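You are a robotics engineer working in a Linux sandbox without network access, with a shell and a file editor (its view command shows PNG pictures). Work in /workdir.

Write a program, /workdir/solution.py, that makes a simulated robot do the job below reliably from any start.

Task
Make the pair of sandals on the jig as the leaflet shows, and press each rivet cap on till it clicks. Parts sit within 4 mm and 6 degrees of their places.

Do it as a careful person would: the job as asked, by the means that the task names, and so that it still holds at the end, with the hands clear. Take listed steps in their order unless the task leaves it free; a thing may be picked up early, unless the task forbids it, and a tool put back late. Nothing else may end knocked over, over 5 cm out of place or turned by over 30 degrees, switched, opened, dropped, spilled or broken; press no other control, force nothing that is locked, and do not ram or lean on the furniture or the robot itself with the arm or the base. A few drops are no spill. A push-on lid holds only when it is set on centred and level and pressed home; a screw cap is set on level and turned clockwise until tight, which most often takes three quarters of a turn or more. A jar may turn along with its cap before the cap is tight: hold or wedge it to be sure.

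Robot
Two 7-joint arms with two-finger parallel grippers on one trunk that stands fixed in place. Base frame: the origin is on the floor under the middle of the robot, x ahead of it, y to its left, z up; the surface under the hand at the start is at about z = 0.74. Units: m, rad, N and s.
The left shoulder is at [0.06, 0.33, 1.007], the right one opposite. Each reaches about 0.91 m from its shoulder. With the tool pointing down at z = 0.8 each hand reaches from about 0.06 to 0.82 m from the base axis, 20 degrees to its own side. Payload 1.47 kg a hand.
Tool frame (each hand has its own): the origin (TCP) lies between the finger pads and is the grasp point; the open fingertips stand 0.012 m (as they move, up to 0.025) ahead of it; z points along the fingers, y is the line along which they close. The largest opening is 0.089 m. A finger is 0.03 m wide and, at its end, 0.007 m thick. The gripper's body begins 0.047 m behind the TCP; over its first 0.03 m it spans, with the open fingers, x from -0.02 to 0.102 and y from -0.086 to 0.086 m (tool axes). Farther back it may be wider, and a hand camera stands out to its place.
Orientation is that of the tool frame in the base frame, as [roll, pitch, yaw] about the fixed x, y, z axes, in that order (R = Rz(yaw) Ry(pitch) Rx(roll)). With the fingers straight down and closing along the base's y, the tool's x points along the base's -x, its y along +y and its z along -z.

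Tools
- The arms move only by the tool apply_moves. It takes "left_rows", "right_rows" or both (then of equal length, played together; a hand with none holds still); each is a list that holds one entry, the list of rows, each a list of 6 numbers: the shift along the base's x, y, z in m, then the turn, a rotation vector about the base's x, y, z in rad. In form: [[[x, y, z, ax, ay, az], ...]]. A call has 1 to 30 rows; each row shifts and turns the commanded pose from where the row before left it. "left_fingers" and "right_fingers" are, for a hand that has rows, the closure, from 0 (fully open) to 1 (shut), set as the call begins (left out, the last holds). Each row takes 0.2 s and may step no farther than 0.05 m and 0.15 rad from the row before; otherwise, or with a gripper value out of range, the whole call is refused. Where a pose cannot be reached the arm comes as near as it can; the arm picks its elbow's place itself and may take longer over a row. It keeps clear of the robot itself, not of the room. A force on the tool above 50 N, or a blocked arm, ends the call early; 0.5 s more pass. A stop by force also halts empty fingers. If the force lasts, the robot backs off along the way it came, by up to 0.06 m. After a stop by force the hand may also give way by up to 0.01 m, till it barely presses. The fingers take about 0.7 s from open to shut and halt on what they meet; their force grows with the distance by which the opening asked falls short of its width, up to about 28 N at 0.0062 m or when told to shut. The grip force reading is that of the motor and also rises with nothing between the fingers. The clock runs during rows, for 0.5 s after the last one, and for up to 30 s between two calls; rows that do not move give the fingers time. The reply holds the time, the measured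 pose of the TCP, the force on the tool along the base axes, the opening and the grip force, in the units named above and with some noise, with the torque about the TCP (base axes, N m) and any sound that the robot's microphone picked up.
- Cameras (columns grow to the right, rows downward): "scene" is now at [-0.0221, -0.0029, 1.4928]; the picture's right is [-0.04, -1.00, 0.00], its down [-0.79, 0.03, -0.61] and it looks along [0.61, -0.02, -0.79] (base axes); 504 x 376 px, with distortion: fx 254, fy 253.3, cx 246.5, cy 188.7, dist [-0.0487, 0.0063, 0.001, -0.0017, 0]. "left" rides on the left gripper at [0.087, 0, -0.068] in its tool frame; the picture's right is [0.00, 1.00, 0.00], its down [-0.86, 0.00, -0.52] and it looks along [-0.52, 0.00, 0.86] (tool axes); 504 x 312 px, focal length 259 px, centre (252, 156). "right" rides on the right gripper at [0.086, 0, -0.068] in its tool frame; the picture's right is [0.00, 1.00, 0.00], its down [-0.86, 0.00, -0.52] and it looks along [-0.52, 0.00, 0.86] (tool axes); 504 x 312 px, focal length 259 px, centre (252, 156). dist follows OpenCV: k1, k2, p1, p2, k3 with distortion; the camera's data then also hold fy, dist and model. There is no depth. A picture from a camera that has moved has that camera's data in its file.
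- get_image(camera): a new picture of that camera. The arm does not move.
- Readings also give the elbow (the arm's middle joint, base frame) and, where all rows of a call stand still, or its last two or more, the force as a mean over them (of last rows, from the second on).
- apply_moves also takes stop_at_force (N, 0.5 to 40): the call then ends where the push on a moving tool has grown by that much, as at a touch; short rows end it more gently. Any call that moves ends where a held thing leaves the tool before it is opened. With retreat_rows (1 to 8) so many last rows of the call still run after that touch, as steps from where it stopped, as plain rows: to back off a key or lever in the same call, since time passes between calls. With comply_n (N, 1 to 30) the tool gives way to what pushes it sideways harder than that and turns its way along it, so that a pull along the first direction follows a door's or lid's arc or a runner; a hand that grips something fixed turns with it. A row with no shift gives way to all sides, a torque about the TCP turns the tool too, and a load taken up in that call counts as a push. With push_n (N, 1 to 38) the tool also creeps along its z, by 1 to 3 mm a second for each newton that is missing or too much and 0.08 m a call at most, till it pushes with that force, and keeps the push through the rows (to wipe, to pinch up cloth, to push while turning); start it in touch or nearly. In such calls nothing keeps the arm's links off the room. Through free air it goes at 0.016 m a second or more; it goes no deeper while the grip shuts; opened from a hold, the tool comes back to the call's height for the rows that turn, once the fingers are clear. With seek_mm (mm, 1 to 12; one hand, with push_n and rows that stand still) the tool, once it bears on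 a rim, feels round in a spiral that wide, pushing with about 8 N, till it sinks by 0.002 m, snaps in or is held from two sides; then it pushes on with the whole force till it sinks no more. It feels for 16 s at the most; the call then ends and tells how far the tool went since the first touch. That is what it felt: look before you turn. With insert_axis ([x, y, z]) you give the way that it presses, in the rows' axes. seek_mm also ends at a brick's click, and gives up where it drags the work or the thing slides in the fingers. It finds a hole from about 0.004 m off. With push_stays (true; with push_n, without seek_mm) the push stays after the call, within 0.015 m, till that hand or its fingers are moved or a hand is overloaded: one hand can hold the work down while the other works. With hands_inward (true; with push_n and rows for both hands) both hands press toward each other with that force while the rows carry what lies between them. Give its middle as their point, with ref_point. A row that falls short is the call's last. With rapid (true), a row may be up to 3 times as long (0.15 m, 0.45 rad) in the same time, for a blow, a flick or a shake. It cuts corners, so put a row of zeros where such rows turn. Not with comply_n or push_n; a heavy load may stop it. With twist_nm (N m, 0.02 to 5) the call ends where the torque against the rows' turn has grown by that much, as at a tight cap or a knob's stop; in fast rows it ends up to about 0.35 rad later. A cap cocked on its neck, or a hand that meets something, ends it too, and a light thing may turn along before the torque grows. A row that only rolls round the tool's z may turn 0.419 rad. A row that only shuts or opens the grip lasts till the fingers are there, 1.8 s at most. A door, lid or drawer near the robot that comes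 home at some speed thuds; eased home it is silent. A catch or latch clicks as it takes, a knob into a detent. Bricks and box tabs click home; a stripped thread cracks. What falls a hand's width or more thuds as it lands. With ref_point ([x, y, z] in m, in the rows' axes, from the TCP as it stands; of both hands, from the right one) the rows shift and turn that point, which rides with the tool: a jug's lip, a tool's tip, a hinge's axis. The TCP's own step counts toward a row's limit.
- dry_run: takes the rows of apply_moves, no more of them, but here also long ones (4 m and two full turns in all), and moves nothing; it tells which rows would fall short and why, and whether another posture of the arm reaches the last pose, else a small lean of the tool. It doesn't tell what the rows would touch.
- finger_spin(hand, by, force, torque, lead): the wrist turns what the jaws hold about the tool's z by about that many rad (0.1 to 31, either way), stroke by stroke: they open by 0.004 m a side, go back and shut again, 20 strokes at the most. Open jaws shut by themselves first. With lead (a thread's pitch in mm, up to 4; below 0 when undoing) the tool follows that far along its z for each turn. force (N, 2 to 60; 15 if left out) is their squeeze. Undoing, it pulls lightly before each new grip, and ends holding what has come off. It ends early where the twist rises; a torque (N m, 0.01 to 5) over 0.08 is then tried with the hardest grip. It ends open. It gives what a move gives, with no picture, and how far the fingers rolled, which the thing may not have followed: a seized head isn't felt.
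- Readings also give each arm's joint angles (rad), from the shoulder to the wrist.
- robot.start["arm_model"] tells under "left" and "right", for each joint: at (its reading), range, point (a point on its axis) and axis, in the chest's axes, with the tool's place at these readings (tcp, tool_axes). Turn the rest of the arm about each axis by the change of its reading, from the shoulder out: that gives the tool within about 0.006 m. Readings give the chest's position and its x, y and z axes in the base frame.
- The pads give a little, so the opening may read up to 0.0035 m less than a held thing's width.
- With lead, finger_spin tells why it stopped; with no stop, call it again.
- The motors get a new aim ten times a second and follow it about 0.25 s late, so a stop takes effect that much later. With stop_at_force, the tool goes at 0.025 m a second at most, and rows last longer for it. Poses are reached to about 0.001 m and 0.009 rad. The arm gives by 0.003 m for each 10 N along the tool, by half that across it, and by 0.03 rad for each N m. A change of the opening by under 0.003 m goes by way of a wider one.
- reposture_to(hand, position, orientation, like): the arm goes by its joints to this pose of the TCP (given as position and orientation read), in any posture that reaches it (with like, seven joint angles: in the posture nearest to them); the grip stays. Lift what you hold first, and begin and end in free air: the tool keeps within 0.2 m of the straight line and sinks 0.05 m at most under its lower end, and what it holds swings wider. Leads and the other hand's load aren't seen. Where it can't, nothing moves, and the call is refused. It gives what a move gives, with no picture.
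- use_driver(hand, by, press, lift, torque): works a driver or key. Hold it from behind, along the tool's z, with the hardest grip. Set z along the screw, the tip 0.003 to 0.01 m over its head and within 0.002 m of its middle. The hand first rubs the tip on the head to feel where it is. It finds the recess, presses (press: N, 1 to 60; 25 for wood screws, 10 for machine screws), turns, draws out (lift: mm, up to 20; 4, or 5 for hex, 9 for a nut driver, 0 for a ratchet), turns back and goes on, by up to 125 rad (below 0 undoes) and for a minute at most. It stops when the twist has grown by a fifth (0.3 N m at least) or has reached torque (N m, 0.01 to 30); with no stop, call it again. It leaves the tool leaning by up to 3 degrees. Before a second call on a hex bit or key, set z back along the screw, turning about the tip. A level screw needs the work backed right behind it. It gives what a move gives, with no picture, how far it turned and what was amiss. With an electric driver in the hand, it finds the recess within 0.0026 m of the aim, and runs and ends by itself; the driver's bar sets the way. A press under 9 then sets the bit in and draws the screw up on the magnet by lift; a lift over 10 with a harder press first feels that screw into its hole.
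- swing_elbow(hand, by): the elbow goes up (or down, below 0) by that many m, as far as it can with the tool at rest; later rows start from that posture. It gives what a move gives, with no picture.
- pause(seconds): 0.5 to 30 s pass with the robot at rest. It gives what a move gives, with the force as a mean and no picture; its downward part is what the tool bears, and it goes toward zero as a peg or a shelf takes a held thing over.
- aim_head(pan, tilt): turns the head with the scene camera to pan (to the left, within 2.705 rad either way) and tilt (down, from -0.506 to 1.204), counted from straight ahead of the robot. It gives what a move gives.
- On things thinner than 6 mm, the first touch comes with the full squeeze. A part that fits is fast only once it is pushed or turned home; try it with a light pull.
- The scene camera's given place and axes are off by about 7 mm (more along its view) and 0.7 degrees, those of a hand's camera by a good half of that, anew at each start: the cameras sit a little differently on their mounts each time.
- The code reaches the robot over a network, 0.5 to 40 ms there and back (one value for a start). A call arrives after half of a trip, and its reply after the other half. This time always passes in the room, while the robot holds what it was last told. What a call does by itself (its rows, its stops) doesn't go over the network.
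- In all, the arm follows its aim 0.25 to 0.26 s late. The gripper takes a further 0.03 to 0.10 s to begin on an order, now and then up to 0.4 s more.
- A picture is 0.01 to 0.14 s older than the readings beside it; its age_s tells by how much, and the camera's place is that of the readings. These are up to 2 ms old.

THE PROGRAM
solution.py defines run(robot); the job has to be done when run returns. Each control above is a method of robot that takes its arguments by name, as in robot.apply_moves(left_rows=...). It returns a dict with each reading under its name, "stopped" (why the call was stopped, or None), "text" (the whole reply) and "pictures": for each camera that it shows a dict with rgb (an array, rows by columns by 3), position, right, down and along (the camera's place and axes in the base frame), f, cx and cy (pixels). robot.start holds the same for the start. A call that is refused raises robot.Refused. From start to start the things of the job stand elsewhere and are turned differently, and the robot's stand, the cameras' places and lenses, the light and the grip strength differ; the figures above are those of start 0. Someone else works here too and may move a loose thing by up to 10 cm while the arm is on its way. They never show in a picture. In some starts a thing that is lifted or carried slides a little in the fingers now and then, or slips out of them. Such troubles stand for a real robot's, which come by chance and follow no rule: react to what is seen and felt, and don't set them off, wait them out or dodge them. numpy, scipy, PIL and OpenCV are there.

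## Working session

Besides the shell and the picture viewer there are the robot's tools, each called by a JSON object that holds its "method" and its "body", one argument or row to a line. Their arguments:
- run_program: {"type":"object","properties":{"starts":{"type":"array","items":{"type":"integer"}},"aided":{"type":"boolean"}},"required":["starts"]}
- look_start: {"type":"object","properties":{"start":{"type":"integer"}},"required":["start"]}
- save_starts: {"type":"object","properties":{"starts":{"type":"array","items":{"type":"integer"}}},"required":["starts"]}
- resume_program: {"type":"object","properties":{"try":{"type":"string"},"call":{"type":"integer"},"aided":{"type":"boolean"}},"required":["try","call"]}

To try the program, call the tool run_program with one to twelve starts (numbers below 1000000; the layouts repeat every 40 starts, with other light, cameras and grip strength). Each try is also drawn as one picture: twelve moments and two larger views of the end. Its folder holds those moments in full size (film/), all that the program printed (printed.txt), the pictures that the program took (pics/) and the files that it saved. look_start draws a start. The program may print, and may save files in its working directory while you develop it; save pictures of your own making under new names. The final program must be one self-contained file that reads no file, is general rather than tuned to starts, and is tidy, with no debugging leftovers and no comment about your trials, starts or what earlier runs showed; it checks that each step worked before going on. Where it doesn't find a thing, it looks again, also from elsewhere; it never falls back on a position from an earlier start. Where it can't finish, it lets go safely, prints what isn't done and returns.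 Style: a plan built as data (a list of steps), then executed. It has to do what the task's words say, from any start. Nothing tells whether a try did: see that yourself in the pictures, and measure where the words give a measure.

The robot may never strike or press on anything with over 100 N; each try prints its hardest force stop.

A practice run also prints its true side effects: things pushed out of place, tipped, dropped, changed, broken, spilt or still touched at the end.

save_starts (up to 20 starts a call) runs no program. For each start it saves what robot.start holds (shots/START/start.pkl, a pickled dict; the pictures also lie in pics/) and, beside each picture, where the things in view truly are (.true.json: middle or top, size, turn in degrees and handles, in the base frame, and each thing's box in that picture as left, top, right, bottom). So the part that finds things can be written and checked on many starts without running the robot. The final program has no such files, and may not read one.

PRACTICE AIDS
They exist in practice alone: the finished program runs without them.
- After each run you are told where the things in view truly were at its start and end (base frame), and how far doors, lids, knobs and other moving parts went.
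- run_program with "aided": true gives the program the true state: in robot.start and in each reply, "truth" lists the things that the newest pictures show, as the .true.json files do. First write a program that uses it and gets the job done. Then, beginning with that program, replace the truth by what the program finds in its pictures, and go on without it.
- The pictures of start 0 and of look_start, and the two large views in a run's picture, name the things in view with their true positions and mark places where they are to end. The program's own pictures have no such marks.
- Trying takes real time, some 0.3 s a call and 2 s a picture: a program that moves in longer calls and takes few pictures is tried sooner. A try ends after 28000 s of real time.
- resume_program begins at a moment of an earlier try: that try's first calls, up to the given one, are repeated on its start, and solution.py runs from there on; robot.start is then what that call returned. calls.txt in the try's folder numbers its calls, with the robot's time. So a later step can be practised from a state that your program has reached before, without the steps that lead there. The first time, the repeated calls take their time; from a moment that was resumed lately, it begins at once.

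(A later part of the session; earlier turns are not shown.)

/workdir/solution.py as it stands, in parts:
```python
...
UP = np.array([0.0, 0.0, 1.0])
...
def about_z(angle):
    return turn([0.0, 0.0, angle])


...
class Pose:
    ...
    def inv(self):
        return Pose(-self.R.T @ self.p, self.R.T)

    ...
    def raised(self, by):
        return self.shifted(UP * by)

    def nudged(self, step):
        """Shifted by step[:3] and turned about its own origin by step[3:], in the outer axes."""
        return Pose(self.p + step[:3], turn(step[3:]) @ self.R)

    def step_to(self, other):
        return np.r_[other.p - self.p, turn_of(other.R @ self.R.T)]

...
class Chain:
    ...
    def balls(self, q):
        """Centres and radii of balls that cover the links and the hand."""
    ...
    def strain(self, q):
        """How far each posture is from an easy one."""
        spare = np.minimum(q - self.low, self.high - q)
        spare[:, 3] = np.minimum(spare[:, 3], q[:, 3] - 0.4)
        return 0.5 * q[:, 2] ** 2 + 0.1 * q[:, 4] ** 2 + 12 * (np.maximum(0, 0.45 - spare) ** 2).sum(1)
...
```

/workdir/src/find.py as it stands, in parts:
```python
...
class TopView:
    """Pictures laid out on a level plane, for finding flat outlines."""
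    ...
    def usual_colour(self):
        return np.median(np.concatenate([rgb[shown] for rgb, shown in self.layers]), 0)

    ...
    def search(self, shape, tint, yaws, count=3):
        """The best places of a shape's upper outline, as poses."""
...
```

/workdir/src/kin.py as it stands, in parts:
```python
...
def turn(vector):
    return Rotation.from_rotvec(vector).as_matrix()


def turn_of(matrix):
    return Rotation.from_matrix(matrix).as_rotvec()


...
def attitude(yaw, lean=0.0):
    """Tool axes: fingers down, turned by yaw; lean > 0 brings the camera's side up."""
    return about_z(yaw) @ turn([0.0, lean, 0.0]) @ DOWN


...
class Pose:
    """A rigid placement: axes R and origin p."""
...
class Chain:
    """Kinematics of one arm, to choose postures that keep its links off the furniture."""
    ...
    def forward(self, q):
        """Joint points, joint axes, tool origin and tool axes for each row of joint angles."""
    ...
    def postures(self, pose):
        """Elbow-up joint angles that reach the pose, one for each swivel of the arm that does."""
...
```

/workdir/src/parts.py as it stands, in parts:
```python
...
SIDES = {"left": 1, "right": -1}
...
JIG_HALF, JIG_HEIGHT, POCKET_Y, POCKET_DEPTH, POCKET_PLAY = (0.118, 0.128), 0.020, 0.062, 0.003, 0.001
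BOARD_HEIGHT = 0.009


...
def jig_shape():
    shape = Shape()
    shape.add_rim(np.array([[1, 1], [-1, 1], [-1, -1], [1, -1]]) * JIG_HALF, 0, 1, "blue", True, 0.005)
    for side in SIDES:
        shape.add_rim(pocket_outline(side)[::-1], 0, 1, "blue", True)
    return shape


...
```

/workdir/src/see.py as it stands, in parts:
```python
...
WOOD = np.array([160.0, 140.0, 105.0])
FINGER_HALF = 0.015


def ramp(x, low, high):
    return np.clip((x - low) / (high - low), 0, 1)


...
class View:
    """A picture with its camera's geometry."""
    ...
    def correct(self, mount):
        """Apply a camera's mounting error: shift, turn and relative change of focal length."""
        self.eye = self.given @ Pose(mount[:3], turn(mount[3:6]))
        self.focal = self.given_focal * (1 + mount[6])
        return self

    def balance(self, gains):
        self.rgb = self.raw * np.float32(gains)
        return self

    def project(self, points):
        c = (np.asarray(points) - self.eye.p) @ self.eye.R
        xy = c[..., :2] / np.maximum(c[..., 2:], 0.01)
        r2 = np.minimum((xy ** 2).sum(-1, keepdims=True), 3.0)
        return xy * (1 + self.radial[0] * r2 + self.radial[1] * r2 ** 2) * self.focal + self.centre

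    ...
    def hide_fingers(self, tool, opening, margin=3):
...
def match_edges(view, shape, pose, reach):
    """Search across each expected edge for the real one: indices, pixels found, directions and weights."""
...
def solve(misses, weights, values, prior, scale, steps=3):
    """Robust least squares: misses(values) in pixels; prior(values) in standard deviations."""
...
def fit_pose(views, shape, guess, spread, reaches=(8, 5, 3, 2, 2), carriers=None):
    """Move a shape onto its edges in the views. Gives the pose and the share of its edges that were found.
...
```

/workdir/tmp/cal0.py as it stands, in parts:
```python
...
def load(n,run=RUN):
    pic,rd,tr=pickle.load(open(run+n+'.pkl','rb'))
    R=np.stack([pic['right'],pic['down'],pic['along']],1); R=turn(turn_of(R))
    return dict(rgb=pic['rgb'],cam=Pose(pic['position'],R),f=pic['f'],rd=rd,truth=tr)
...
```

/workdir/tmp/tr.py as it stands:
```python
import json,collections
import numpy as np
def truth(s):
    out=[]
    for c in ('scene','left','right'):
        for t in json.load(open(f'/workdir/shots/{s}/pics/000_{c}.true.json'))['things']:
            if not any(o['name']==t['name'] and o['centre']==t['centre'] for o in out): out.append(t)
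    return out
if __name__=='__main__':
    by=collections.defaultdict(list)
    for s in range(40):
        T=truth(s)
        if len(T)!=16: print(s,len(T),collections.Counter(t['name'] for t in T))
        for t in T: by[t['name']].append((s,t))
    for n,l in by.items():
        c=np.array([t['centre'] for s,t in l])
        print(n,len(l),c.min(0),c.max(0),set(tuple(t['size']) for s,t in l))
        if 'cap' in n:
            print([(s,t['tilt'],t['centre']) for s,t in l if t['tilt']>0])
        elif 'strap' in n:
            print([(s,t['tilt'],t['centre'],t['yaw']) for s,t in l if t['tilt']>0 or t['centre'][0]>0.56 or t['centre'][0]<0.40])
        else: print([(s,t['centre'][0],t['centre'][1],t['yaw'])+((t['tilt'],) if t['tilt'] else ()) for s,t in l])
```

```bash
cd /workdir; cat > tmp/t.py <<'E'
from dev import *
st=pickle.load(open(f'/workdir/shots/35/start.pkl','rb'))
c=Chain(st['arm_model']['left'],np.array(st['chest position']))
print(c.points,c.axes,c.tool.p)
from scipy.optimize import least_squares
for r in (0.147,0.17,0.2,0.23):
  for z in (0.77,0.88):
    P=Pose([0.06+r,0.33,z],attitude(np.pi))
    for seed in ([0,0,0,0.3,0,0.3,0],[0,0,0,0.6,3.0,-0.6,3],[0.5,0,0,0.6,1.5,0.6,-1.5]):
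        def f(q):
            _,_,p,R=c.forward(q[None]); return np.r_[p[0]-P.p,0.3*turn_of(R[0]@P.R.T),1e-4*(q-seed)]
        o=least_squares(f,seed,bounds=(c.low+0.05,c.high-0.05))
        print(r,z,o.x.round(2),np.abs(o.fun[:6]).max().round(4),len(c.postures(P)))
E
python3 tmp/t.py; python3 - <<'E'
import sys; sys.path.insert(0,'/workdir/tmp')
from tr import *
for s in range(40):
    for t in truth(s):
        c=t['centre']; d=np.hypot(c[0]-0.06,abs(c[1])-0.33)
        if d<0.24: print(s,t['name'],c,round(d,3),t['tilt'])
E
```

```text
[[0.0601 0.3301 1.007 ]
 [0.0601 0.3301 1.007 ]
 [0.0054 0.375  1.2913]
 [0.0517 0.3534 1.3036]
 [0.3648 0.1995 1.2637]
 [0.3648 0.1995 1.2637]
 [0.4325 0.165  1.1667]] [[ 0.      0.     -1.    ]
 [ 0.6348  0.7727  0.    ]
 [ 0.1866 -0.1532 -0.9704]
 [ 0.4344  0.8988 -0.0584]
 [-0.8414  0.4281  0.3299]
 [ 0.4535  0.8912  0.0001]
 [ 0.     -0.0001  1.    ]] [0.4325 0.1651 1.0169]
0.147 0.77 [ 0.87 -1.97 -1.57  3.11 -1.53  2.02  0.86] 0.0217 0
0.147 0.77 [-2.56  0.17  2.33  2.87  3.   -0.38  3.  ] 0.0254 0
0.147 0.77 [ 0.87 -1.97 -1.57  3.11 -1.53  2.02  0.86] 0.0217 0
0.147 0.88 [ 0.52 -1.53 -0.53  3.11 -0.53  1.56  0.5 ] 0.0 4
0.147 0.88 [ 0.12 -0.51 -0.32  2.77  3.   -0.86  3.  ] 0.0361 4
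0.147 0.88 [ 0.52 -1.53 -0.53  3.11 -0.53  1.56  0.5 ] 0.0 4
0.17 0.77 [ 0.87 -1.9  -1.58  3.11 -1.57  1.92  0.84] 0.01 0
0.17 0.77 [-2.13  0.13  1.91  2.8   3.   -0.39  3.  ] 0.0274 0
0.17 0.77 [ 0.87 -1.9  -1.58  3.11 -1.57  1.92  0.84] 0.01 0
0.17 0.88 [-0.   -1.21 -0.    3.1  -0.    1.26 -0.  ] 0.0 9
0.17 0.88 [ 0.2  -0.42 -0.39  2.7   3.   -0.83  3.  ] 0.0379 9
0.17 0.88 [-0.42 -1.3   0.45  3.08  0.45  1.35 -0.39] 0.0 9
0.2 0.77 [ 0.72 -0.8  -1.14  3.11 -1.11  0.81  0.68] 0.0 4
0.2 0.77 [-1.49  0.14  1.3   2.69  3.   -0.41  3.  ] 0.0295 4
0.2 0.77 [ 0.72 -0.8  -1.14  3.11 -1.11  0.81  0.68] 0.0 4
0.2 0.88 [-0.   -0.99 -0.    3.03 -0.    1.11 -0.  ] 0.0 9
0.2 0.88 [ 0.35 -0.32 -0.52  2.61  3.   -0.81  3.  ] 0.0395 9
0.2 0.88 [-0.45 -1.08  0.49  3.01  0.46  1.2  -0.38] 0.0 9
0.23 0.77 [-0.   -0.36 -0.    3.09 -0.    0.41 -0.  ] 0.0 17
0.23 0.77 [-1.06  0.18  0.89  2.59  3.   -0.44  3.  ] 0.031 17
0.23 0.77 [-0.51 -0.42  0.72  3.06  0.62  0.48 -0.4 ] 0.0 17
0.23 0.88 [ 0.   -0.81 -0.    2.95 -0.    1.    0.  ] 0.0 11
0.23 0.88 [ 0.6  -0.24 -0.74  2.51  3.   -0.81  3.  ] 0.0403 11
0.23 0.88 [-0.48 -0.9   0.51  2.93  0.45  1.08 -0.36] 0.0 11
11 brown instep strap [0.281, 0.333, 0.769] 0.221 7
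11 rivet cap [0.281, -0.289, 0.745] 0.225 0
14 red toe strap [0.255, 0.278, 0.763] 0.202 0
14 red toe strap [0.259, -0.382, 0.76] 0.206 6
16 brown instep strap [0.246, 0.288, 0.769] 0.191 7
16 brown instep strap [0.264, -0.303, 0.772] 0.206 0
25 red toe strap [0.244, 0.317, 0.76] 0.184 6
25 rivet cap [0.216, 0.214, 0.745] 0.194 0
33 red toe strap [0.266, 0.3, 0.763] 0.208 0
33 brown instep strap [0.283, -0.271, 0.772] 0.231 0
35 red toe strap [0.29, 0.342, 0.763] 0.23 0
35 brown instep strap [0.206, 0.349, 0.75] 0.147 90
35 red toe strap [0.231, -0.223, 0.76] 0.202 6
```

```bash
cd /workdir; cat > src/arm.py <<'E'
from find import *

# ---------------------------------------------------------------- the robot

FULL_OPENING = 0.089
TRAVEL_HEIGHT = 0.115
STILL = [0.0] * 6


class Trouble(Exception):
    """A step did not go as it should."""


class Rig:
    """The robot with its latest readings, and the room around the jig that its arms keep to."""

    def __init__(self, robot):
        self.robot, self.readings, self.jig = robot, robot.start, None
        self.hands = {side: Hand(self, side) for side in SIDES}

    def call(self, control, **arguments):
        try:
            self.readings = getattr(self.robot, control)(**arguments)
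        except self.robot.Refused as refusal:
            raise Trouble(f"{control} was refused: {refusal}")
        return self.readings

    def picture(self, camera):
        return View(self.robot.get_image(camera=camera)["pictures"][camera])

    def room_left(self, centres, radii):
        """How far balls stay from the table, from the rack beside it and from the leaflet behind the jig."""
        x, y, z = np.moveaxis(self.jig.inv()(centres), -1, 0)
        table = np.where(x > TABLE_FRONT, z + JIG_HEIGHT, np.hypot(x - TABLE_FRONT, np.maximum(z + JIG_HEIGHT, 0)))
        leaflet = np.max([0.6 * (z + JIG_HEIGHT) - 0.8 * (x - BOARD_X[1]), np.abs(y) - 0.26, z - 0.24], 0)
        return (np.min([table, y + TABLE_SIDE + 0.045, leaflet], 0) - radii).min(-1)


class Hand:
    """One arm with its gripper and its camera."""

    def __init__(self, rig, side):
        self.rig, self.side = rig, side
        self.chain = Chain(rig.readings["arm_model"][side], np.array(rig.readings["chest position"]))
        self.mount, self.gains = np.zeros(7), np.ones(3)

    def reading(self, name):
        return np.array(self.rig.readings[f"{self.side}_{name}"])

    @property
    def pose(self):
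        return Pose(self.reading("position"), Rotation.from_euler("xyz", self.reading("orientation")).as_matrix())

    @property
    def opening(self):
        return float(self.reading("width"))

    @property
    def joints(self):
        return self.reading("joint angles")

    @property
    def other(self):
        return self.rig.hands["left" if self.side == "right" else "right"]

    def look(self):
        view = self.rig.picture(self.side).correct(self.mount).balance(self.gains)
        view.tool = self.pose
        return view.hide_fingers(view.tool, self.opening)

    def send(self, rows, opening=None, **options):
        if opening is not None:
            options[f"{self.side}_fingers"] = float(np.clip(1 - opening / FULL_OPENING, 0, 1))
        for first in range(0, len(rows), 30):
            options[f"{self.side}_rows"] = [np.array(rows[first:first + 30]).tolist()]
            reply = self.rig.call("apply_moves", **options)
            if reply["stopped"]:
                break
        return reply

    def move(self, *goals, pace=0.04, rest=0, **options):
        """Go straight from one pose to the next, by pace metres a row at most."""
        rows = []
        for start, goal in zip((self.pose,) + goals, goals):
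            step = start.step_to(goal)
            count = int(max(np.linalg.norm(step[:3]) / pace, np.linalg.norm(step[3:]) / 0.14)) + 1
            rows += [step / count] * count
        return self.send(rows + [STILL] * rest, **options)

    def go(self, *goals, **options):
        """A move through free air, which has to arrive."""
        reply = self.move(*goals, **options)
        miss = self.pose.step_to(goals[-1])
        if reply["stopped"] or np.linalg.norm(miss[:3]) > 0.008 or np.linalg.norm(miss[3:]) > 0.05:
            raise Trouble(f"the {self.side} hand did not arrive: {reply['stopped'] or 'out of reach'}")

    def settle(self, goal, within=0.0004):
        for _ in range(3):
            if np.linalg.norm(self.pose.step_to(goal) * [1, 1, 0.5, 0.05, 0.05, 0.05]) < within:
                break
            self.go(goal, pace=0.01, rest=1)

    def clear_postures(self, pose):
        """The postures that reach a pose clear of the furniture, with what speaks against each."""
        q = self.chain.postures(pose)
        if not len(q):
            return q, np.zeros(0)
        centres, radii = self.chain.balls(q)
        room = self.rig.room_left(centres[:, :-1], radii[:-1])
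        return q[room > 0], (self.chain.strain(q) + ramp(room, 0.04, 0))[room > 0]

    def effort(self, pose):
        return self.clear_postures(pose)[1].min(initial=np.inf)

    def way_is_clear(self, start, end, floor):
        centres, radii = self.chain.balls(np.linspace(start, end, 24))
        others, sizes = self.other.chain.balls(self.other.joints[None])
        apart = np.linalg.norm(centres[:, :, None] - others[0], axis=-1) - radii[:, None] - sizes
        room = self.rig.room_left(centres, radii)
        return (centres[:, -1, 2].min() > floor and apart.min() > min(0, apart[0].min() - 0.005)
                and room.min() > min(0, room[0] - 0.005))

    def overhead(self, pose):
        return pose.raised(max(0.0, self.rig.jig.p[2] + TRAVEL_HEIGHT - pose.p[2]))

    def ways_to(self, goal):
        """Lists of poses with their postures that lead to a goal on a clear way, the best first."""
        floor = self.rig.jig.p[2] + TRAVEL_HEIGHT - 0.025
        q, cost = self.clear_postures(goal)
        ends = q[np.argsort(cost + 0.08 * np.abs(q - self.joints).sum(1))][:6]
        for end in ends:
            if self.way_is_clear(self.joints, end, floor):
                yield [(goal, end)]
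        high = self.rig.jig([-0.08, SIDES[self.side] * 0.25, 0.22])
        for place in ((self.pose.p + goal.p) / 2 + 0.07 * UP, high):
            for yaw in (np.pi, np.pi / 2, -np.pi / 2):
                between = Pose(place, attitude(yaw))
                q, cost = self.clear_postures(between)
                for middle in q[np.argsort(cost)][:1]:
                    for end in ends[:3]:
                        if self.way_is_clear(self.joints, middle, floor) and self.way_is_clear(middle, end, floor):
                            yield [(between, middle), (goal, end)]

    def take_posture(self, pose, joints):
        reply = self.rig.call("reposture_to", hand=self.side, position=pose.p.tolist(), like=joints.tolist(),
                              orientation=Rotation.from_matrix(pose.R).as_euler("xyz").tolist())
        if reply["stopped"]:
            raise Trouble(f"the {self.side} arm was stopped: {reply['stopped']}")

    def rise(self):
        if self.overhead(self.pose).p[2] > self.pose.p[2] + 0.005:
            self.move(self.overhead(self.pose))

    def fly(self, goal, **options):
        """Go up, over and down to a pose in free air."""
        self.rise()
        above = self.overhead(goal)
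        for attempt, way in zip(range(4), self.ways_to(above)):
            try:
                for pose, joints in way:
                    self.take_posture(pose, joints)
            except Trouble:
                if attempt == 3 or self.rig.readings["stopped"]:
                    raise
            else:
                return self.go(goal, rest=1, **options)
        raise Trouble(f"the {self.side} hand finds no clear way")

    def park(self):
        place = self.rig.jig([0, 0.6 if self.side == "left" else -0.37, 0.24])
        place[0] = 0.3
        if np.linalg.norm(self.pose.p - place) > 0.02:
            self.fly(min((Pose(place, attitude(yaw)) for yaw in (np.pi, np.pi / 2, -np.pi / 2)), key=self.effort))


def viewpoint(target, distance, yaw, lean):
    """The tool pose from which a hand's camera has a point in the middle of its picture."""
    R = attitude(yaw, lean)
    return Pose(target - R @ (CAMERA_PLACE + distance * CAMERA_SIGHT), R)
E
python3 - <<'E'
s=open('/workdir/src/parts.py').read()
s=s.replace("BOARD_HEIGHT = 0.009\n","""BOARD_X, BOARD_SIDE, BOARD_HEIGHT = (-0.2, 0.13), 0.4, 0.009  # like the table's edges, counted from the jig
TABLE_FRONT, TABLE_SIDE = -0.242, 0.495
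""")
open('/workdir/src/parts.py','w').write(s)
s=open('/workdir/src/see.py').read()
s=s.replace("FINGER_HALF = 0.015\n","""FINGER_HALF = 0.015
CAMERA_PLACE, CAMERA_SIGHT = np.array([0.087, 0.0, -0.068]), np.array([-0.517, 0.0, 0.856])
""")
open('/workdir/src/see.py','w').write(s)
s=open('/workdir/src/find.py').read()
s+='''

def calibrate(views, jig):
    """How a hand's camera sits on its mount and where the jig is, from several views of the jig."""
    shape, values = jig_shape(), np.zeros(14)
    spread = np.r_[[0.005] * 3, [0.01] * 3, 0.004, [0.02] * 3, 0.0005, 0.0005, 0.05, 0.0005]

    def misses(values):
        pose = jig.nudged(values[7:13])
        return np.concatenate([
            ((view.correct(values[:7]).project(pose(shape.points[index] + values[13] * shape.second[index])) - found)
             * normals).sum(1) for view, (index, found, normals, _) in zip(views, matches)])

    guesses = [fit_pose([view], shape, jig, np.r_[[0.02] * 3, 0.01, 0.01, 0.05], (24, 14, 8, 4))[0] for view in views]
    for reach in (6, 4, 2, 2):
        matches = [match_edges(view, shape, guess, min(reach, 3)) for view, guess in zip(views, guesses)]
        weights = np.concatenate([match[3] for match in matches])
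        values = solve(misses, weights, values, lambda values: values / spread, 8.0 if reach > 4 else 0.4 * reach, 4)
        guesses = [jig.nudged(values[7:13])] * len(views)
        share = np.sum(weights * ramp(np.abs(misses(values)), 1.6, 0.8)) / max(len(weights), 200)
    return values[:7], guesses[0], share
'''
open('/workdir/src/find.py','w').write(s)
E
cat > src/job0.py <<'E'
from arm import *
import pickle, time


class Job:
    def __init__(self, robot):
        self.rig = Rig(robot)
        self.hands = self.rig.hands

    def find_jig(self):
        self.rig.jig = find_jig(View(self.rig.robot.start["pictures"]["scene"]), 0.769)
        self.rig.jig = Pose(np.r_[self.rig.jig.p[:2], 0.769], about_z(self.rig.jig.yaw))

    def calibrate(self, hand):
        hand.other.park()
        sign, views = SIDES[hand.side], []
        for yaw, leans in ((sign * np.pi / 2, (0.5, 0.3)), (np.pi, (0.0, 0.2)), (-sign * np.pi / 2, (0.1, -0.1)), (sign * 0.3, (-0.15, -0.3))):
            poses = [viewpoint(self.rig.jig([0, 0, 0]), 0.22, yaw, lean) for lean in leans]
            pose = next((pose for pose in poses if np.isfinite(hand.effort(pose))), None)
            if pose:
                hand.fly(pose)
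                views.append(hand.look())
        wood = TopView(views, self.rig.jig([-0.19, -0.2, 0]), (0.32, 0.4), self.rig.jig.p[2] - JIG_HEIGHT)
        board = np.ones(wood.layers[0][1].shape, bool)
        board[12:-12, 14:] = False
        wood.layers = [(rgb, shown & board) for rgb, shown in wood.layers]
        gains = WOOD / wood.usual_colour()
        hand.gains = gains / gains[1]
        hand.mount, self.rig.jig, share = calibrate([view.balance(hand.gains) for view in views], self.rig.jig)
        print(hand.side, len(views), np.round(gains, 2), np.round(hand.mount * 1e3, 1), np.round(self.rig.jig.p, 4), round(self.rig.jig.yaw, 4), round(share, 2))

    def survey(self, hand):
        views = []
        for x, lean in ((0.02, 0.3), (-0.12, 0.1)):
            hand.fly(Pose(self.rig.jig([x, SIDES[hand.side] * 0.245, 0.235]), attitude(np.pi, lean)))
            views.append(hand.look())
        return views


def run(robot):
    job = Job(robot)
    job.find_jig()
    for side in ("right", "left"):
        job.calibrate(job.hands[side])
        job.survey(job.hands[side])
    print(job.rig.readings["time"])
    pickle.dump(({s: (h.mount, h.gains) for s, h in job.hands.items()}, job.rig.jig.p, job.rig.jig.R), open("cal.pkl", "wb"))
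E
cat > src/devtail.py <<'E'


# ---- development only
import pickle, time
_LOG = open("log.txt", "w")
_N = [0]


def log(*a):
    print(*a, file=_LOG, flush=True)


def _picture(self, camera):
    r = self.robot.get_image(camera=camera)
    pic = dict(r["pictures"][camera])
    h = self.hands.get(camera)
    pickle.dump((pic, {k: v for k, v in self.readings.items() if k not in ("pictures", "arm_model")}, r.get("truth"),
                 (h.mount, h.gains) if h else None, (self.jig.p, self.jig.R) if self.jig else None), open(f"v{_N[0]:03d}.pkl", "wb"))
    log(f"   [pic v{_N[0]:03d} {camera}]")
    _N[0] += 1
    return View(pic)


_call = Rig.call
_C = [0]


def _logged(self, control, **a):
    t0 = self.readings["time"]
    try:
        r = _call(self, control, **a)
    except Trouble as e:
        log("   REFUSED", control, e)
        raise
    s = a.get("hand") or ("left" if "left_rows" in a else "right")
    h = self.hands[s]
    extra = {k: v for k, v in r.items() if k not in self.robot.start and k != "truth" and "mean force" not in k and "allow" not in k}
    opts = {k: (round(v, 3) if isinstance(v, float) else v) for k, v in a.items() if "rows" not in k and k not in ("hand", "position", "orientation", "like")}
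    log(f"   t{r['time']:.1f} {control[:5]} {s[0]} n{len(a.get(s + '_rows', [[]])[0])} p{np.round(h.pose.p, 4)} w{h.opening:.4f} f{h.reading('wrist_force')} q{np.round(h.joints, 1)}", opts or "", r["stopped"] or "", extra or "")
    return r


Rig.picture, Rig.call = _picture, _logged
np.set_printoptions(suppress=True, linewidth=200)
E
cat > build.py <<'E'
import re, sys
job = sys.argv[1] if len(sys.argv) > 1 else 'job'
dev = len(sys.argv) > 2 and sys.argv[2] == 'dev'
names = ['kin', 'see', 'parts', 'find', 'arm'] + job.split(',')
out, imports = [], []
for n in names:
    s = open(f'/workdir/src/{n}.py').read()
    s = re.sub(r'^from (kin|see|parts|find|arm|job\w*|bench|grip) import \*\n', '', s, flags=re.M)
    for m in re.findall(r'^(?:import|from) .*\n', s, flags=re.M):
        if m not in imports: imports.append(m)
    s = re.sub(r'^(?:import|from) .*\n', '', s, flags=re.M)
    if not dev:
        s = re.sub(r'^ *log\(.*\n', '', s, flags=re.M)
    out.append(s.strip('\n'))
std = sorted(i for i in imports if not re.search('cv2|numpy|scipy', i))
lib = sorted((i for i in imports if re.search('cv2|numpy|scipy', i)), key=lambda i: (i.startswith('from'), i))
try: head = open('/workdir/src/head.txt').read()
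except FileNotFoundError: head = ''
text = head + ''.join(std) + ('\n' if std else '') + ''.join(lib) + '\n' + '\n\n\n'.join(out) + '\n'
if dev: text += open('/workdir/src/devtail.py').read()
open('/workdir/solution.py', 'w').write(text)
compile(text, 'solution.py', 'exec')
print(len(text.splitlines()), 'lines')
E
python3 build.py job0 dev; python3 -m pyflakes solution.py 2>&1 | head
```

```text
840 lines
python3.13: No module named pyflakes
```

{"method": "run_program", "body": {
  "starts": [0,35]
}}

```text
start 0: the program ran to its end; ended at 58 s after 40 calls; force stops 0; side effects: none; picture: runs/009_start0/film.png
truly, at the start (base frame, m): left-foot sandal sole middle [0.623, 0.248, 0.764], turned -91.0 degrees; left-foot cork footbed middle [0.709, 0.391, 0.754], turned 83.0 degrees; red toe strap middle [0.464, 0.377, 0.763], turned 29.0 degrees; brown instep strap middle [0.474, 0.165, 0.772], turned -85.0 degrees; right-foot sandal sole middle [0.65, -0.2, 0.764], turned -90.0 degrees; right-foot cork footbed middle [0.65, -0.332, 0.754], turned -90.0 degrees; red toe strap middle [0.439, -0.378, 0.76], turned -132.0 degrees; brown instep strap middle [0.469, -0.268, 0.772], turned -173.0 degrees; rivet cap middle [0.415, -0.016, 0.745], turned 85.0 degrees; rivet cap middle [0.408, 0.161, 0.745], turned 162.0 degrees; rivet cap middle [0.525, 0.166, 0.754], turned -128.0 degrees; rivet cap middle [0.444, 0.006, 0.754], turned -84.0 degrees; rivet cap middle [0.431, -0.08, 0.745], turned -12.0 degrees; rivet cap middle [0.525, -0.346, 0.754], turned -124.0 degrees; rivet cap middle [0.41, 0.059, 0.746], turned -83.0 degrees; rivet cap middle [0.457, -0.189, 0.754], turned -112.0 degrees
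truly, at the end (base frame, m): left-foot sandal sole middle [0.623, 0.248, 0.764], turned -91.0 degrees; left-foot cork footbed middle [0.709, 0.391, 0.754], turned 83.0 degrees; red toe strap middle [0.464, 0.377, 0.763], turned 29.0 degrees; brown instep strap middle [0.474, 0.165, 0.772], turned -85.0 degrees; right-foot sandal sole middle [0.65, -0.2, 0.764], turned -90.0 degrees; right-foot cork footbed middle [0.65, -0.332, 0.754], turned -90.0 degrees; red toe strap middle [0.439, -0.378, 0.76], turned -132.0 degrees; brown instep strap middle [0.469, -0.268, 0.772], turned -173.0 degrees; rivet cap middle [0.415, -0.016, 0.745], turned 85.0 degrees; rivet cap middle [0.408, 0.161, 0.745], turned 162.0 degrees; rivet cap middle [0.525, 0.166, 0.754], turned -128.0 degrees; rivet cap middle [0.444, 0.006, 0.754], turned -84.0 degrees; rivet cap middle [0.431, -0.08, 0.745], turned -12.0 degrees; rivet cap middle [0.525, -0.346, 0.754], turned -124.0 degrees; rivet cap middle [0.41, 0.059, 0.746], turned -83.0 degrees; rivet cap middle [0.457, -0.189, 0.754], turned -112.0 degrees
right 4 [0.89 0.9  0.87] [ 1.7 -1.6 -5.3 -5.1 -2.   9.4 -0.9] [0.6404 0.0054 0.7686] -0.0098 0.96
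left 4 [1.18 1.2  1.17] [-0.8  2.5  5.1 -7.4 -4.8  3.4 -0.1] [0.6405 0.0052 0.768 ] -0.0043 0.94
57.7

start 35: the program ran to its end; ended at 60 s after 40 calls; force stops 0; side effects: none; picture: runs/009_start35/film.png
truly, at the start (base frame, m): left-foot sandal sole middle [0.45, 0.21, 0.764], turned -90.0 degrees; left-foot cork footbed middle [0.446, 0.367, 0.754], turned -111.0 degrees; red toe strap middle [0.29, 0.342, 0.763], turned -90.0 degrees; brown instep strap middle [0.206, 0.349, 0.75], turned 101.0 degrees; right-foot sandal sole middle [0.45, -0.2, 0.764], turned -90.0 degrees; right-foot cork footbed middle [0.45, -0.332, 0.754], turned -90.0 degrees; red toe strap middle [0.231, -0.223, 0.76], turned 70.0 degrees; brown instep strap middle [0.29, -0.2, 0.772], turned -90.0 degrees; rivet cap middle [0.309, -0.32, 0.754], turned -177.0 degrees; sandal jig middle [0.44, 0.005, 0.759], turned -90.0 degrees; sandal making board middle [0.405, 0.005, 0.744], turned -90.0 degrees; sandal leaflet middle [0.743, 0.014, 0.873], turned -91.0 degrees; yellow duster middle [0.733, 0.359, 0.756]
truly, at the end (base frame, m): left-foot sandal sole middle [0.45, 0.21, 0.764], turned -90.0 degrees; left-foot cork footbed middle [0.446, 0.367, 0.754], turned -111.0 degrees; red toe strap middle [0.29, 0.342, 0.763], turned -90.0 degrees; brown instep strap middle [0.206, 0.349, 0.75], turned 101.0 degrees; right-foot sandal sole middle [0.45, -0.2, 0.764], turned -90.0 degrees; right-foot cork footbed middle [0.45, -0.332, 0.754], turned -90.0 degrees; red toe strap middle [0.231, -0.223, 0.76], turned 70.0 degrees; brown instep strap middle [0.29, -0.2, 0.772], turned -90.0 degrees; rivet cap middle [0.216, 0.223, 0.745], turned 75.0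 degrees; rivet cap middle [0.227, 0.154, 0.745], turned 154.0 degrees; rivet cap middle [0.216, 0.03, 0.745], turned -33.0 degrees; rivet cap middle [0.223, -0.011, 0.745], turned -174.0 degrees; rivet cap middle [0.225, 0.193, 0.745], turned 56.0 degrees; rivet cap middle [0.309, -0.32, 0.754], turned -177.0 degrees; sandal jig middle [0.44, 0.005, 0.759], turned -90.0 degrees; sandal making board middle [0.405, 0.005, 0.744], turned -90.0 degrees
right 4 [1.58 1.57 1.59] [-1.3 -2.   4.   2.9  8.2 -0.3  1.3] [0.4389 0.0053 0.7682] 0.0017 0.96
left 4 [1.51 1.51 1.55] [ 0.3 -3.8  2.6 -6.3 -6.5  1.   0.9] [0.4393 0.0056 0.7674] -0.0051 0.95
59.9
```

```bash
cd /workdir; cat >> tmp/dev.py <<'E'
def lv(run,n,raw=False):
    pic,rd,tr,cal,jig=pickle.load(open(f'/workdir/runs/{run}/v{n:03d}.pkl','rb'))
    v=View(pic); v.rd=rd; v.truth=tr
    v.jig=Pose(*jig) if jig else None
    if cal is None: return v
    h=min(('left','right'),key=lambda h:np.linalg.norm(np.array(rd[h+'_position'])-pic['position']))
    v.tool=Pose(rd[h+'_position'],Rotation.from_euler('xyz',rd[h+'_orientation']).as_matrix()); v.h=h; v.opening=rd[h+'_width']
    if not raw: v.correct(cal[0]).balance(cal[1])
    return v.hide_fingers(v.tool,rd[h+'_width'])
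E
cat > tmp/t.py <<'E'
from dev import *
from find import *
for run in ('009_start0','009_start35'):
    cal,p,R=pickle.load(open(f'/workdir/runs/{run}/cal.pkl','rb')); J=Pose(p,R)
    for h,ns in (('right',range(0,6)),('left',range(6,12))):
        V=[lv(run,n,True).balance(cal[h][1]) for n in ns]
        for k in (4,6):
            m,j,sh=calibrate([v.correct(np.zeros(7)) for v in V[:k]],J)
            print(run,h,k,m*1e3,j.p,j.yaw,sh)
        for v in V:
            f,s=fit_pose([v.correct(m)],jig_shape(),j,np.ones(6)*0.01,(3,2,2)); print('    ',j.step_to(f)*1e3,round(s,2), (v.tool.inv()@v.given).p*1e3, turn_of((v.tool.inv()@v.given).R))
E
python3 tmp/t.py; cut -c1-170 runs/009_start0/log.txt | head -30
```

```text
009_start0 right 4 [ 1.7399 -1.6394 -5.3131 -5.0998 -1.9842  9.4069 -0.8294] [0.6404 0.0054 0.7686] -0.009883996015789112 0.9620416026020792
009_start0 right 6 [ 0.6176 -1.6779 -5.8442 -5.4763  2.8421  1.7453  1.0432] [0.6404 0.0055 0.7687] -0.0009536320133141926 0.9608807535496299
     [ 0.375   0.0203  0.0807  2.0137 -0.3355 -0.3865] 0.96 [ 87.264    0.3584 -67.3406] [-0.4262 -0.4237  1.5307]
     [ 0.1233 -0.0082 -0.1177  1.2635  1.9211 -0.2895] 0.97 [ 87.076   -0.821  -67.5909] [-0.4268 -0.4266  1.5281]
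     [ 0.068   0.0976 -0.0953  0.4604  2.7508  1.1434] 0.98 [ 85.918   -0.3814 -67.5169] [-0.4264 -0.4273  1.528 ]
     [-0.4575 -0.118   0.1186  0.0327 -0.7301 -0.1266] 0.97 [ 86.5166   0.535  -68.0106] [-0.4254 -0.4261  1.5305]
     [ 0.1923 -0.0541  0.0012 -2.5937  3.8056  1.2223] 0.98 [ 86.7641  -0.8075 -67.4969] [-0.4255 -0.4273  1.5295]
     [-0.3366 -0.2344  0.598  -3.9201 -1.9493  1.0449] 0.97 [ 86.7938  -0.6983 -67.4547] [-0.4264 -0.4258  1.5298]
009_start0 left 4 [-0.7614  2.4973  5.1084 -7.3441 -4.7813  3.4194 -0.0773] [0.6405 0.0052 0.768 ] -0.004304442493670576 0.9437454437603808
009_start0 left 6 [-1.3257  2.702   5.3518 -6.7848 -2.1572 -0.4839 -1.7782] [0.6405 0.0052 0.7681] 6.381150989836888e-05 0.9265406790101067
     [ 0.1083  0.1822  0.0096 -4.0134  1.9257  0.2071] 0.96 [ 86.0124  -0.3146 -67.3373] [-0.4255 -0.4258  1.5303]
     [ 0.1831 -0.0213  0.0128  0.4125  1.3022 -0.2803] 0.96 [ 87.1347  -0.1548 -67.0257] [-0.4261 -0.4267  1.5285]
     [ 0.0554  0.5015  0.0052 -4.2272  0.1188  1.1414] 0.95 [ 86.7856   0.5636 -67.1299] [-0.4248 -0.4261  1.5297]
     [-0.0905 -0.1227  0.0286  0.8509 -0.254   1.2796] 0.96 [ 86.107    0.2176 -67.1121] [-0.4249 -0.4267  1.5296]
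     [ 0.0168 -0.5534 -1.3049 -3.4898  7.9474 -3.3743] 0.93 [ 86.9715  -0.1896 -67.2275] [-0.4248 -0.4261  1.5299]
     [-0.1482 -0.2671  0.4769 -6.8894 -3.869   0.74  ] 0.95 [ 86.9734  -0.2399 -67.2746] [-0.4259 -0.4253  1.5306]
009_start35 right 4 [-1.2942 -1.9329  4.0213  2.9922  8.0943  0.0668  1.3116] [0.4389 0.0053 0.7682] 0.0012948692370167159 0.9611428200423312
009_start35 right 6 [-1.2029 -1.7813  4.1159  3.4056  7.6872  0.0916  0.2097] [0.4389 0.0053 0.7684] 0.001162202152327996 0.9650761886893456
     [ 0.1652 -0.1419  0.129   5.0999 -0.6117 -0.3587] 0.96 [ 86.6121  -0.7601 -67.4041] [-0.4242 -0.4262  1.5295]
     [ 0.3967 -0.0948  0.263   1.8706  1.8201  0.0106] 0.97 [ 85.7    -0.514 -67.698] [-0.4274 -0.4265  1.5279]
     [ 0.0097 -0.0125  0.1507 -0.4967  0.7163  0.0907] 0.98 [ 86.3608   0.6647 -67.6375] [-0.4281 -0.4244  1.5293]
     [ 0.0151 -0.1047 -0.3366  0.1733 -1.3756 -0.6228] 0.97 [ 87.3328  -0.1915 -67.6284] [-0.4254 -0.4235  1.5285]
     [ 0.3286 -0.4285  0.5193 -5.0839  4.2244  1.5787] 0.98 [ 85.9528  -0.0518 -67.724 ] [-0.4262 -0.4276  1.5281]
     [-0.6571 -0.2328  0.8899  3.576  -2.1172 -1.1091] 0.98 [ 85.5416  -0.0405 -67.7703] [-0.4267 -0.4279  1.5289]
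009_start35 left 4 [ 0.3399 -3.8125  2.5609 -6.2528 -6.5473  0.9812  0.9284] [0.4393 0.0056 0.7674] -0.005136820042102218 0.9522570947001749
009_start35 left 6 [-0.3143 -3.5343  2.8867 -5.3552 -3.6396 -3.4237 -1.4756] [0.4393 0.0056 0.7676] -0.0002643181826996834 0.9412763618399458
     [-0.1604  0.0654  0.0479 -1.3578 -1.6504 -0.9803] 0.95 [ 85.7093   0.3686 -67.4054] [-0.4278 -0.4264  1.5277]
     [ 0.3232  0.1908  0.23   -0.4645  2.2398  0.2644] 0.96 [ 85.9975  -0.8511 -67.1014] [-0.4274 -0.4274  1.5281]
     [ 0.2482  0.2134 -0.0958 -1.886   1.5313  0.2033] 0.93 [ 86.7893  -0.2847 -67.4548] [-0.4234 -0.427   1.527 ]
     [-0.0244 -0.0317 -0.2992  1.0414 -0.616   0.8631] 0.97 [ 87.0654   0.6077 -66.9914] [-0.4255 -0.4255  1.5299]
     [ 0.0992 -0.0324 -0.5585  0.558   5.2443 -3.2306] 0.94 [ 85.9581  -0.5151 -67.3291] [-0.4254 -0.4267  1.5295]
     [-0.4681 -0.2375 -0.1498 -1.9862 -3.9698  1.5032] 0.94 [ 86.1851  -0.3005 -66.8869] [-0.4266 -0.4288  1.5274]
   t3.8 repos l n0 p[0.2998 0.599  1.0091] w0.0888 f[-1.4 -0.4 -0.3] q[-0.6 -0.4 -0.2  2.3 -0.1  1.2 -0.8]   
   t4.7 apply l n2 p[0.3002 0.5978 1.0089] w0.0888 f[-0.2 -0.3  0.7] q[-0.6 -0.4 -0.2  2.3 -0.1  1.2 -0.8]   
   t6.7 repos r n0 p[ 0.6359 -0.0357  0.8871] w0.0891 f[0.2 0.2 0. ] q[ 0.3  0.6 -0.   1.6  0.6  0.9 -1.6]   
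   t7.6 apply r n2 p[ 0.6345 -0.0359  0.8877] w0.0891 f[-0.3  0.2  0.3] q[ 0.3  0.6 -0.   1.6  0.6  0.9 -1.6]   
   [pic v000 right]
   t10.8 repos r n0 p[ 0.6621 -0.0013  0.8887] w0.0891 f[-0.9 -0.3 -0.4] q[ 0.5  0.9  0.   1.  -0.   1.3  0.5]   
   t11.7 apply r n2 p[ 0.6616 -0.0012  0.8905] w0.0891 f[-0.5  0.6  0.1] q[ 0.5  0.9  0.   1.  -0.   1.3  0.5]   
   [pic v001 right]
   t14.3 repos r n0 p[ 0.635  -0.0157  0.8913] w0.0891 f[-0.3  0.3  0.3] q[ 0.5  0.8 -0.   1.1 -0.1  1.3  2.1]   
   t15.3 apply r n2 p[ 0.6352 -0.0158  0.8915] w0.0891 f[0.1 0.4 0.2] q[ 0.5  0.8 -0.   1.1 -0.1  1.3  2.1]   
   [pic v002 right]
   t20.8 repos r n0 p[0.5925 0.012  0.8841] w0.0891 f[0.  0.3 0.3] q[ 0.6  0.6  0.1  1.6 -0.2  0.9 -2.1]   
   t21.8 apply r n2 p[0.5928 0.0119 0.8836] w0.0891 f[ 0.   0.1 -0.4] q[ 0.6  0.6  0.1  1.5 -0.2  1.  -2.1]   
   [pic v003 right]
   t25.9 repos r n0 p[ 0.6577 -0.2403  1.0038] w0.0891 f[ 0.5 -0.5  0.3] q[ 0.2  0.2 -0.   1.8 -0.1  0.9  0.2]   
   t26.8 apply r n2 p[ 0.6585 -0.2401  1.0029] w0.0891 f[ 0.2  0.  -0.7] q[ 0.2  0.2 -0.   1.8 -0.1  0.9  0.2]   
   [pic v004 right]
   t28.8 repos r n0 p[ 0.5176 -0.2388  1.0039] w0.0891 f[-0.2  0.7  0.8] q[ 0.2 -0.1  0.   2.1 -0.   1.1  0.2]   
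   t30.5 apply r n2 p[ 0.5189 -0.2377  1.0037] w0.0891 f[-1.4 -0.2 -0.2] q[ 0.2 -0.1  0.   2.1 -0.   1.1  0.2]   
   [pic v005 right]
   t32.8 repos r n0 p[ 0.2997 -0.3648  1.0087] w0.0891 f[ 0.4  0.9 -0.2] q[-0.2 -0.8  0.   2.6  0.   1.4  1.4]   
   t33.7 apply r n2 p[ 0.3001 -0.3643  1.0088] w0.0891 f[-0.1  0.3 -0.2] q[-0.2 -0.8  0.   2.6  0.   1.4  1.4]   
   t35.6 repos l n0 p[0.6406 0.0388 0.8865] w0.0888 f[ 0.5  0.1 -0.4] q[ 0.2  0.6  0.2  1.6  0.5  0.9 -1.5]   
   t36.5 apply l n2 p[0.6406 0.0404 0.8879] w0.0888 f[ 0.1 -0.4  0. ] q[ 0.2  0.6  0.2  1.6  0.5  0.9 -1.5]   
   [pic v006 left]
   t39.5 repos l n0 p[0.6665 0.0051 0.8891] w0.0888 f[0.4 0.  1. ] q[ 0.5  0.9 -0.   0.9  0.   1.3  0.5]   
   t40.5 apply l n2 p[0.6678 0.0058 0.8891] w0.0888 f[-0.8  0.5  0.3] q[ 0.5  0.9 -0.   0.9  0.   1.3  0.5]   
   [pic v007 left]
   t43.1 repos l n0 p[0.6402 0.0203 0.8909] w0.0888 f[-0.2 -0.3 -0.6] q[ 0.5  0.8  0.   1.1 -0.1  1.3  2.1]   
   t44.0 apply l n2 p[0.6401 0.0201 0.8908] w0.0888 f[-0.3  0.  -1.1] q[ 0.5  0.8  0.   1.1 -0.1  1.3  2.1]   
```

```bash
cd /workdir; cat > src/job1.py <<'E'
from job0 import *
def run(robot):
    job = Job(robot); job.find_jig(); h = job.hands['left']; rig = job.rig
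    h.other.park()
    G = Pose(rig.jig([-0.09, 0.0, 0.06]), attitude(np.pi / 2))
    h.fly(G)
    def show(n): print(n, np.round(G.step_to(h.pose) * 1e3, 2), h.joints)
    def cam():
        v = rig.picture('left'); print('  cam', np.round((G.inv() @ v.given).p * 1e3, 2), np.round(turn_of((G.inv() @ v.given).R), 4))
    show('fly'); cam(); cam()
    for i in range(3): rig.call('pause', seconds=0.5); show('pause')
    cam()
    for i in range(3): h.send([STILL]); show('still')
    cam()
    for i in range(4): h.send([G.step_to(h.pose) * -1]); show('corr'); cam()
    h.send([STILL] * 4, opening=0.0); print(h.opening)
    for k in range(3):
        h.go(Pose(rig.jig([-0.09, 0.0, 0.03]), G.R), rest=1)
        for i in range(8):
            h.send([[0, 0, -0.001, 0, 0, 0], STILL, STILL, STILL]); print('touch', h.pose.p[2], rig.readings['left_mean force'])
        break
    h.go(G)
E
sed -i 's/^def _logged(self, control, \*\*a):/def _logged(self, control, **a):/' src/devtail.py; python3 build.py job0,job1 dev
```

```text
863 lines
```

{"method": "run_program", "body": {
  "starts": [35]
}}

```text
start 35: the program ran to its end; ended at 30 s after 33 calls; force stops 0; side effects: none; picture: runs/010_start35/film.png
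truly, at the start (base frame, m): left-foot sandal sole middle [0.45, 0.21, 0.764], turned -90.0 degrees; left-foot cork footbed middle [0.446, 0.367, 0.754], turned -111.0 degrees; red toe strap middle [0.29, 0.342, 0.763], turned -90.0 degrees; brown instep strap middle [0.206, 0.349, 0.75], turned 101.0 degrees; right-foot sandal sole middle [0.45, -0.2, 0.764], turned -90.0 degrees; right-foot cork footbed middle [0.45, -0.332, 0.754], turned -90.0 degrees; red toe strap middle [0.231, -0.223, 0.76], turned 70.0 degrees; brown instep strap middle [0.29, -0.2, 0.772], turned -90.0 degrees; rivet cap middle [0.309, -0.32, 0.754], turned -177.0 degrees; sandal jig middle [0.44, 0.005, 0.759], turned -90.0 degrees; sandal making board middle [0.405, 0.005, 0.744], turned -90.0 degrees; sandal leaflet middle [0.743, 0.014, 0.873], turned -91.0 degrees; yellow duster middle [0.733, 0.359, 0.756]
truly, at the end (base frame, m): left-foot sandal sole middle [0.45, 0.21, 0.764], turned -90.0 degrees; left-foot cork footbed middle [0.446, 0.367, 0.754], turned -111.0 degrees; red toe strap middle [0.29, 0.342, 0.763], turned -90.0 degrees; brown instep strap middle [0.206, 0.349, 0.75], turned 101.0 degrees; right-foot sandal sole middle [0.45, -0.2, 0.764], turned -90.0 degrees; right-foot cork footbed middle [0.45, -0.332, 0.754], turned -90.0 degrees; red toe strap middle [0.231, -0.223, 0.76], turned 70.0 degrees; brown instep strap middle [0.29, -0.2, 0.772], turned -90.0 degrees; rivet cap middle [0.216, 0.03, 0.745], turned -33.0 degrees; rivet cap middle [0.223, -0.011, 0.745], turned -174.0 degrees; rivet cap middle [0.309, -0.32, 0.754], turned -177.0 degrees; sandal making board middle [0.405, 0.005, 0.744], turned -90.0 degrees; sandal jig middle [0.44, 0.005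, 0.759], turned -90.0 degrees; sandal leaflet middle [0.743, 0.014, 0.873], turned -91.0 degrees; blue sock middle [0.656, -0.419, 0.743]
fly [ 0.33  0.02  0.7  -2.   -0.41 -0.2 ] [ 0.757  0.119  0.08   2.335 -0.012  0.688 -0.724]
  cam [ 86.08  -0.03 -67.9 ] [-0.4267 -0.4242  1.5302]
  cam [ 86.08  -0.03 -67.9 ] [-0.4266 -0.4242  1.5302]
pause [ 0.33  0.02  0.9  -2.   -0.41 -2.2 ] [ 0.757  0.119  0.08   2.335 -0.014  0.688 -0.724]
pause [ 0.33  0.02  0.8  -2.   -0.41 -2.2 ] [ 0.757  0.119  0.08   2.335 -0.014  0.688 -0.724]
pause [ 0.33  0.02  0.8  -2.   -0.41 -2.2 ] [ 0.757  0.119  0.08   2.335 -0.012  0.688 -0.724]
  cam [ 86.08   0.07 -68.  ] [-0.4265 -0.4244  1.5303]
still [ 0.33  0.02  0.8  -2.   -0.41 -2.2 ] [ 0.757  0.119  0.08   2.335 -0.014  0.688 -0.724]
still [ 0.33  0.02  0.8  -2.   -0.41 -2.2 ] [ 0.757  0.119  0.08   2.335 -0.012  0.688 -0.724]
still [ 0.33  0.02  0.8  -2.   -0.41 -2.2 ] [ 0.757  0.119  0.08   2.335 -0.014  0.688 -0.724]
  cam [ 86.08   0.07 -68.  ] [-0.4265 -0.4244  1.5303]
corr [ 0.23  0.02 -0.1  -2.   -0.41 -2.2 ] [ 0.757  0.12   0.08   2.335 -0.014  0.686 -0.724]
  cam [ 85.88   0.17 -66.8 ] [-0.4273 -0.4242  1.5301]
corr [-0.47 -0.28 -0.1   5.   -0.58  6.79] [ 0.761  0.122  0.08   2.332 -0.021  0.693 -0.707]
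  cam [ 86.68   0.27 -66.3 ] [-0.4332 -0.4282  1.522 ]
corr [-0.17  0.42  0.1  -3.    0.6  -2.2 ] [ 0.756  0.117  0.082  2.34  -0.01   0.681 -0.728]
  cam [ 85.58   0.67 -67.3 ] [-0.4242 -0.4226  1.5313]
corr [ 0.03 -0.58  0.    5.   -0.6  -2.21] [ 0.759  0.122  0.082  2.332 -0.021  0.691 -0.717]
  cam [ 86.78   0.57 -66.6 ] [-0.4313 -0.4296  1.5301]
0.0001
touch 0.7982 [-0.12, 0.03, 0.14]
touch 0.7974 [0.17, -0.18, -0.19]
touch 0.7963 [0.43, 0.14, -0.17]
touch 0.7954 [-0.23, 0.07, 0.2]
touch 0.7942 [0.02, 0.14, -0.32]
touch 0.7932 [0.26, -0.26, 0.03]
touch 0.7932 [-0.31, 0.1, 2.51]
touch 0.7931 [-1.1, 1.11, 5.09]
```

```bash
cd /workdir; cat runs/010_start35/printed.txt | cut -c1-150 | head -24
```

```text
fly [ 0.33  0.02  0.7  -2.   -0.41 -0.2 ] [ 0.757  0.119  0.08   2.335 -0.012  0.688 -0.724]
  cam [ 86.08  -0.03 -67.9 ] [-0.4267 -0.4242  1.5302]
  cam [ 86.08  -0.03 -67.9 ] [-0.4266 -0.4242  1.5302]
pause [ 0.33  0.02  0.9  -2.   -0.41 -2.2 ] [ 0.757  0.119  0.08   2.335 -0.014  0.688 -0.724]
pause [ 0.33  0.02  0.8  -2.   -0.41 -2.2 ] [ 0.757  0.119  0.08   2.335 -0.014  0.688 -0.724]
pause [ 0.33  0.02  0.8  -2.   -0.41 -2.2 ] [ 0.757  0.119  0.08   2.335 -0.012  0.688 -0.724]
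  cam [ 86.08   0.07 -68.  ] [-0.4265 -0.4244  1.5303]
still [ 0.33  0.02  0.8  -2.   -0.41 -2.2 ] [ 0.757  0.119  0.08   2.335 -0.014  0.688 -0.724]
still [ 0.33  0.02  0.8  -2.   -0.41 -2.2 ] [ 0.757  0.119  0.08   2.335 -0.012  0.688 -0.724]
still [ 0.33  0.02  0.8  -2.   -0.41 -2.2 ] [ 0.757  0.119  0.08   2.335 -0.014  0.688 -0.724]
  cam [ 86.08   0.07 -68.  ] [-0.4265 -0.4244  1.5303]
corr [ 0.23  0.02 -0.1  -2.   -0.41 -2.2 ] [ 0.757  0.12   0.08   2.335 -0.014  0.686 -0.724]
  cam [ 85.88   0.17 -66.8 ] [-0.4273 -0.4242  1.5301]
corr [-0.47 -0.28 -0.1   5.   -0.58  6.79] [ 0.761  0.122  0.08   2.332 -0.021  0.693 -0.707]
  cam [ 86.68   0.27 -66.3 ] [-0.4332 -0.4282  1.522 ]
corr [-0.17  0.42  0.1  -3.    0.6  -2.2 ] [ 0.756  0.117  0.082  2.34  -0.01   0.681 -0.728]
  cam [ 85.58   0.67 -67.3 ] [-0.4242 -0.4226  1.5313]
corr [ 0.03 -0.58  0.    5.   -0.6  -2.21] [ 0.759  0.122  0.082  2.332 -0.021  0.691 -0.717]
  cam [ 86.78   0.57 -66.6 ] [-0.4313 -0.4296  1.5301]
0.0001
touch 0.7982 [-0.12, 0.03, 0.14]
touch 0.7974 [0.17, -0.18, -0.19]
touch 0.7963 [0.43, 0.14, -0.17]
touch 0.7954 [-0.23, 0.07, 0.2]
```

```bash
cd /workdir; cat > tmp/t.py <<'E'
from dev import *
import collections
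A=collections.defaultdict(list)
for s in range(40):
    st=pickle.load(open(f'/workdir/shots/{s}/start.pkl','rb'))
    for h in ('left','right'):
        T=Pose(st[h+'_position'],Rotation.from_euler('xyz',st[h+'_orientation']).as_matrix()); C=T.inv()@View(st['pictures'][h]).given
        A[h].append(np.r_[C.p*1e3,turn_of(C.R)])
for h in A: print(h,np.mean(A[h],0),np.std(A[h],0)); print(np.array(A[h])[:4])
print(st['pictures']['left']['position'],st['pictures']['left']['right'],st['pictures']['left']['down'],st['pictures']['left']['along'])
print(turn(np.mean(A['left'],0)[3:]))
E
python3 tmp/t.py
```

```text
left [ 86.465    0.0275 -67.069   -0.4259  -0.4261   1.5288] [0.4694 0.4314 0.1561 0.0011 0.0012 0.001 ]
[[ 86.1001   0.1091 -67.2001  -0.4263  -0.4257   1.5298]
 [ 86.2002  -0.3762 -66.9999  -0.4266  -0.4261   1.529 ]
 [ 85.8998   0.3906 -66.8998  -0.4252  -0.4271   1.529 ]
 [ 86.1002   0.4252 -67.1003  -0.425   -0.4246   1.5288]]
right [ 86.5172   0.2109 -67.4834  -0.4258  -0.4262   1.5287] [0.7496 0.5738 0.6883 0.001  0.0013 0.0009]
[[ 86.2996   0.6913 -67.6996  -0.4253  -0.4271   1.5307]
 [ 86.0649  -0.0972 -67.5723  -0.4261  -0.4265   1.5273]
 [ 86.2995   0.8911 -67.4995  -0.425   -0.4269   1.529 ]
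 [ 86.3013   0.7227 -67.3004  -0.425   -0.4245   1.5283]]
[0.3269 0.2065 1.1298] [ 0.0002  1.     -0.    ] [ 0.8555 -0.0001  0.5178] [ 0.5178 -0.0002 -0.8555]
[[-0.0003 -0.8559 -0.5172]
 [ 1.     -0.0002 -0.0002]
 [ 0.0001 -0.5172  0.8559]]
```

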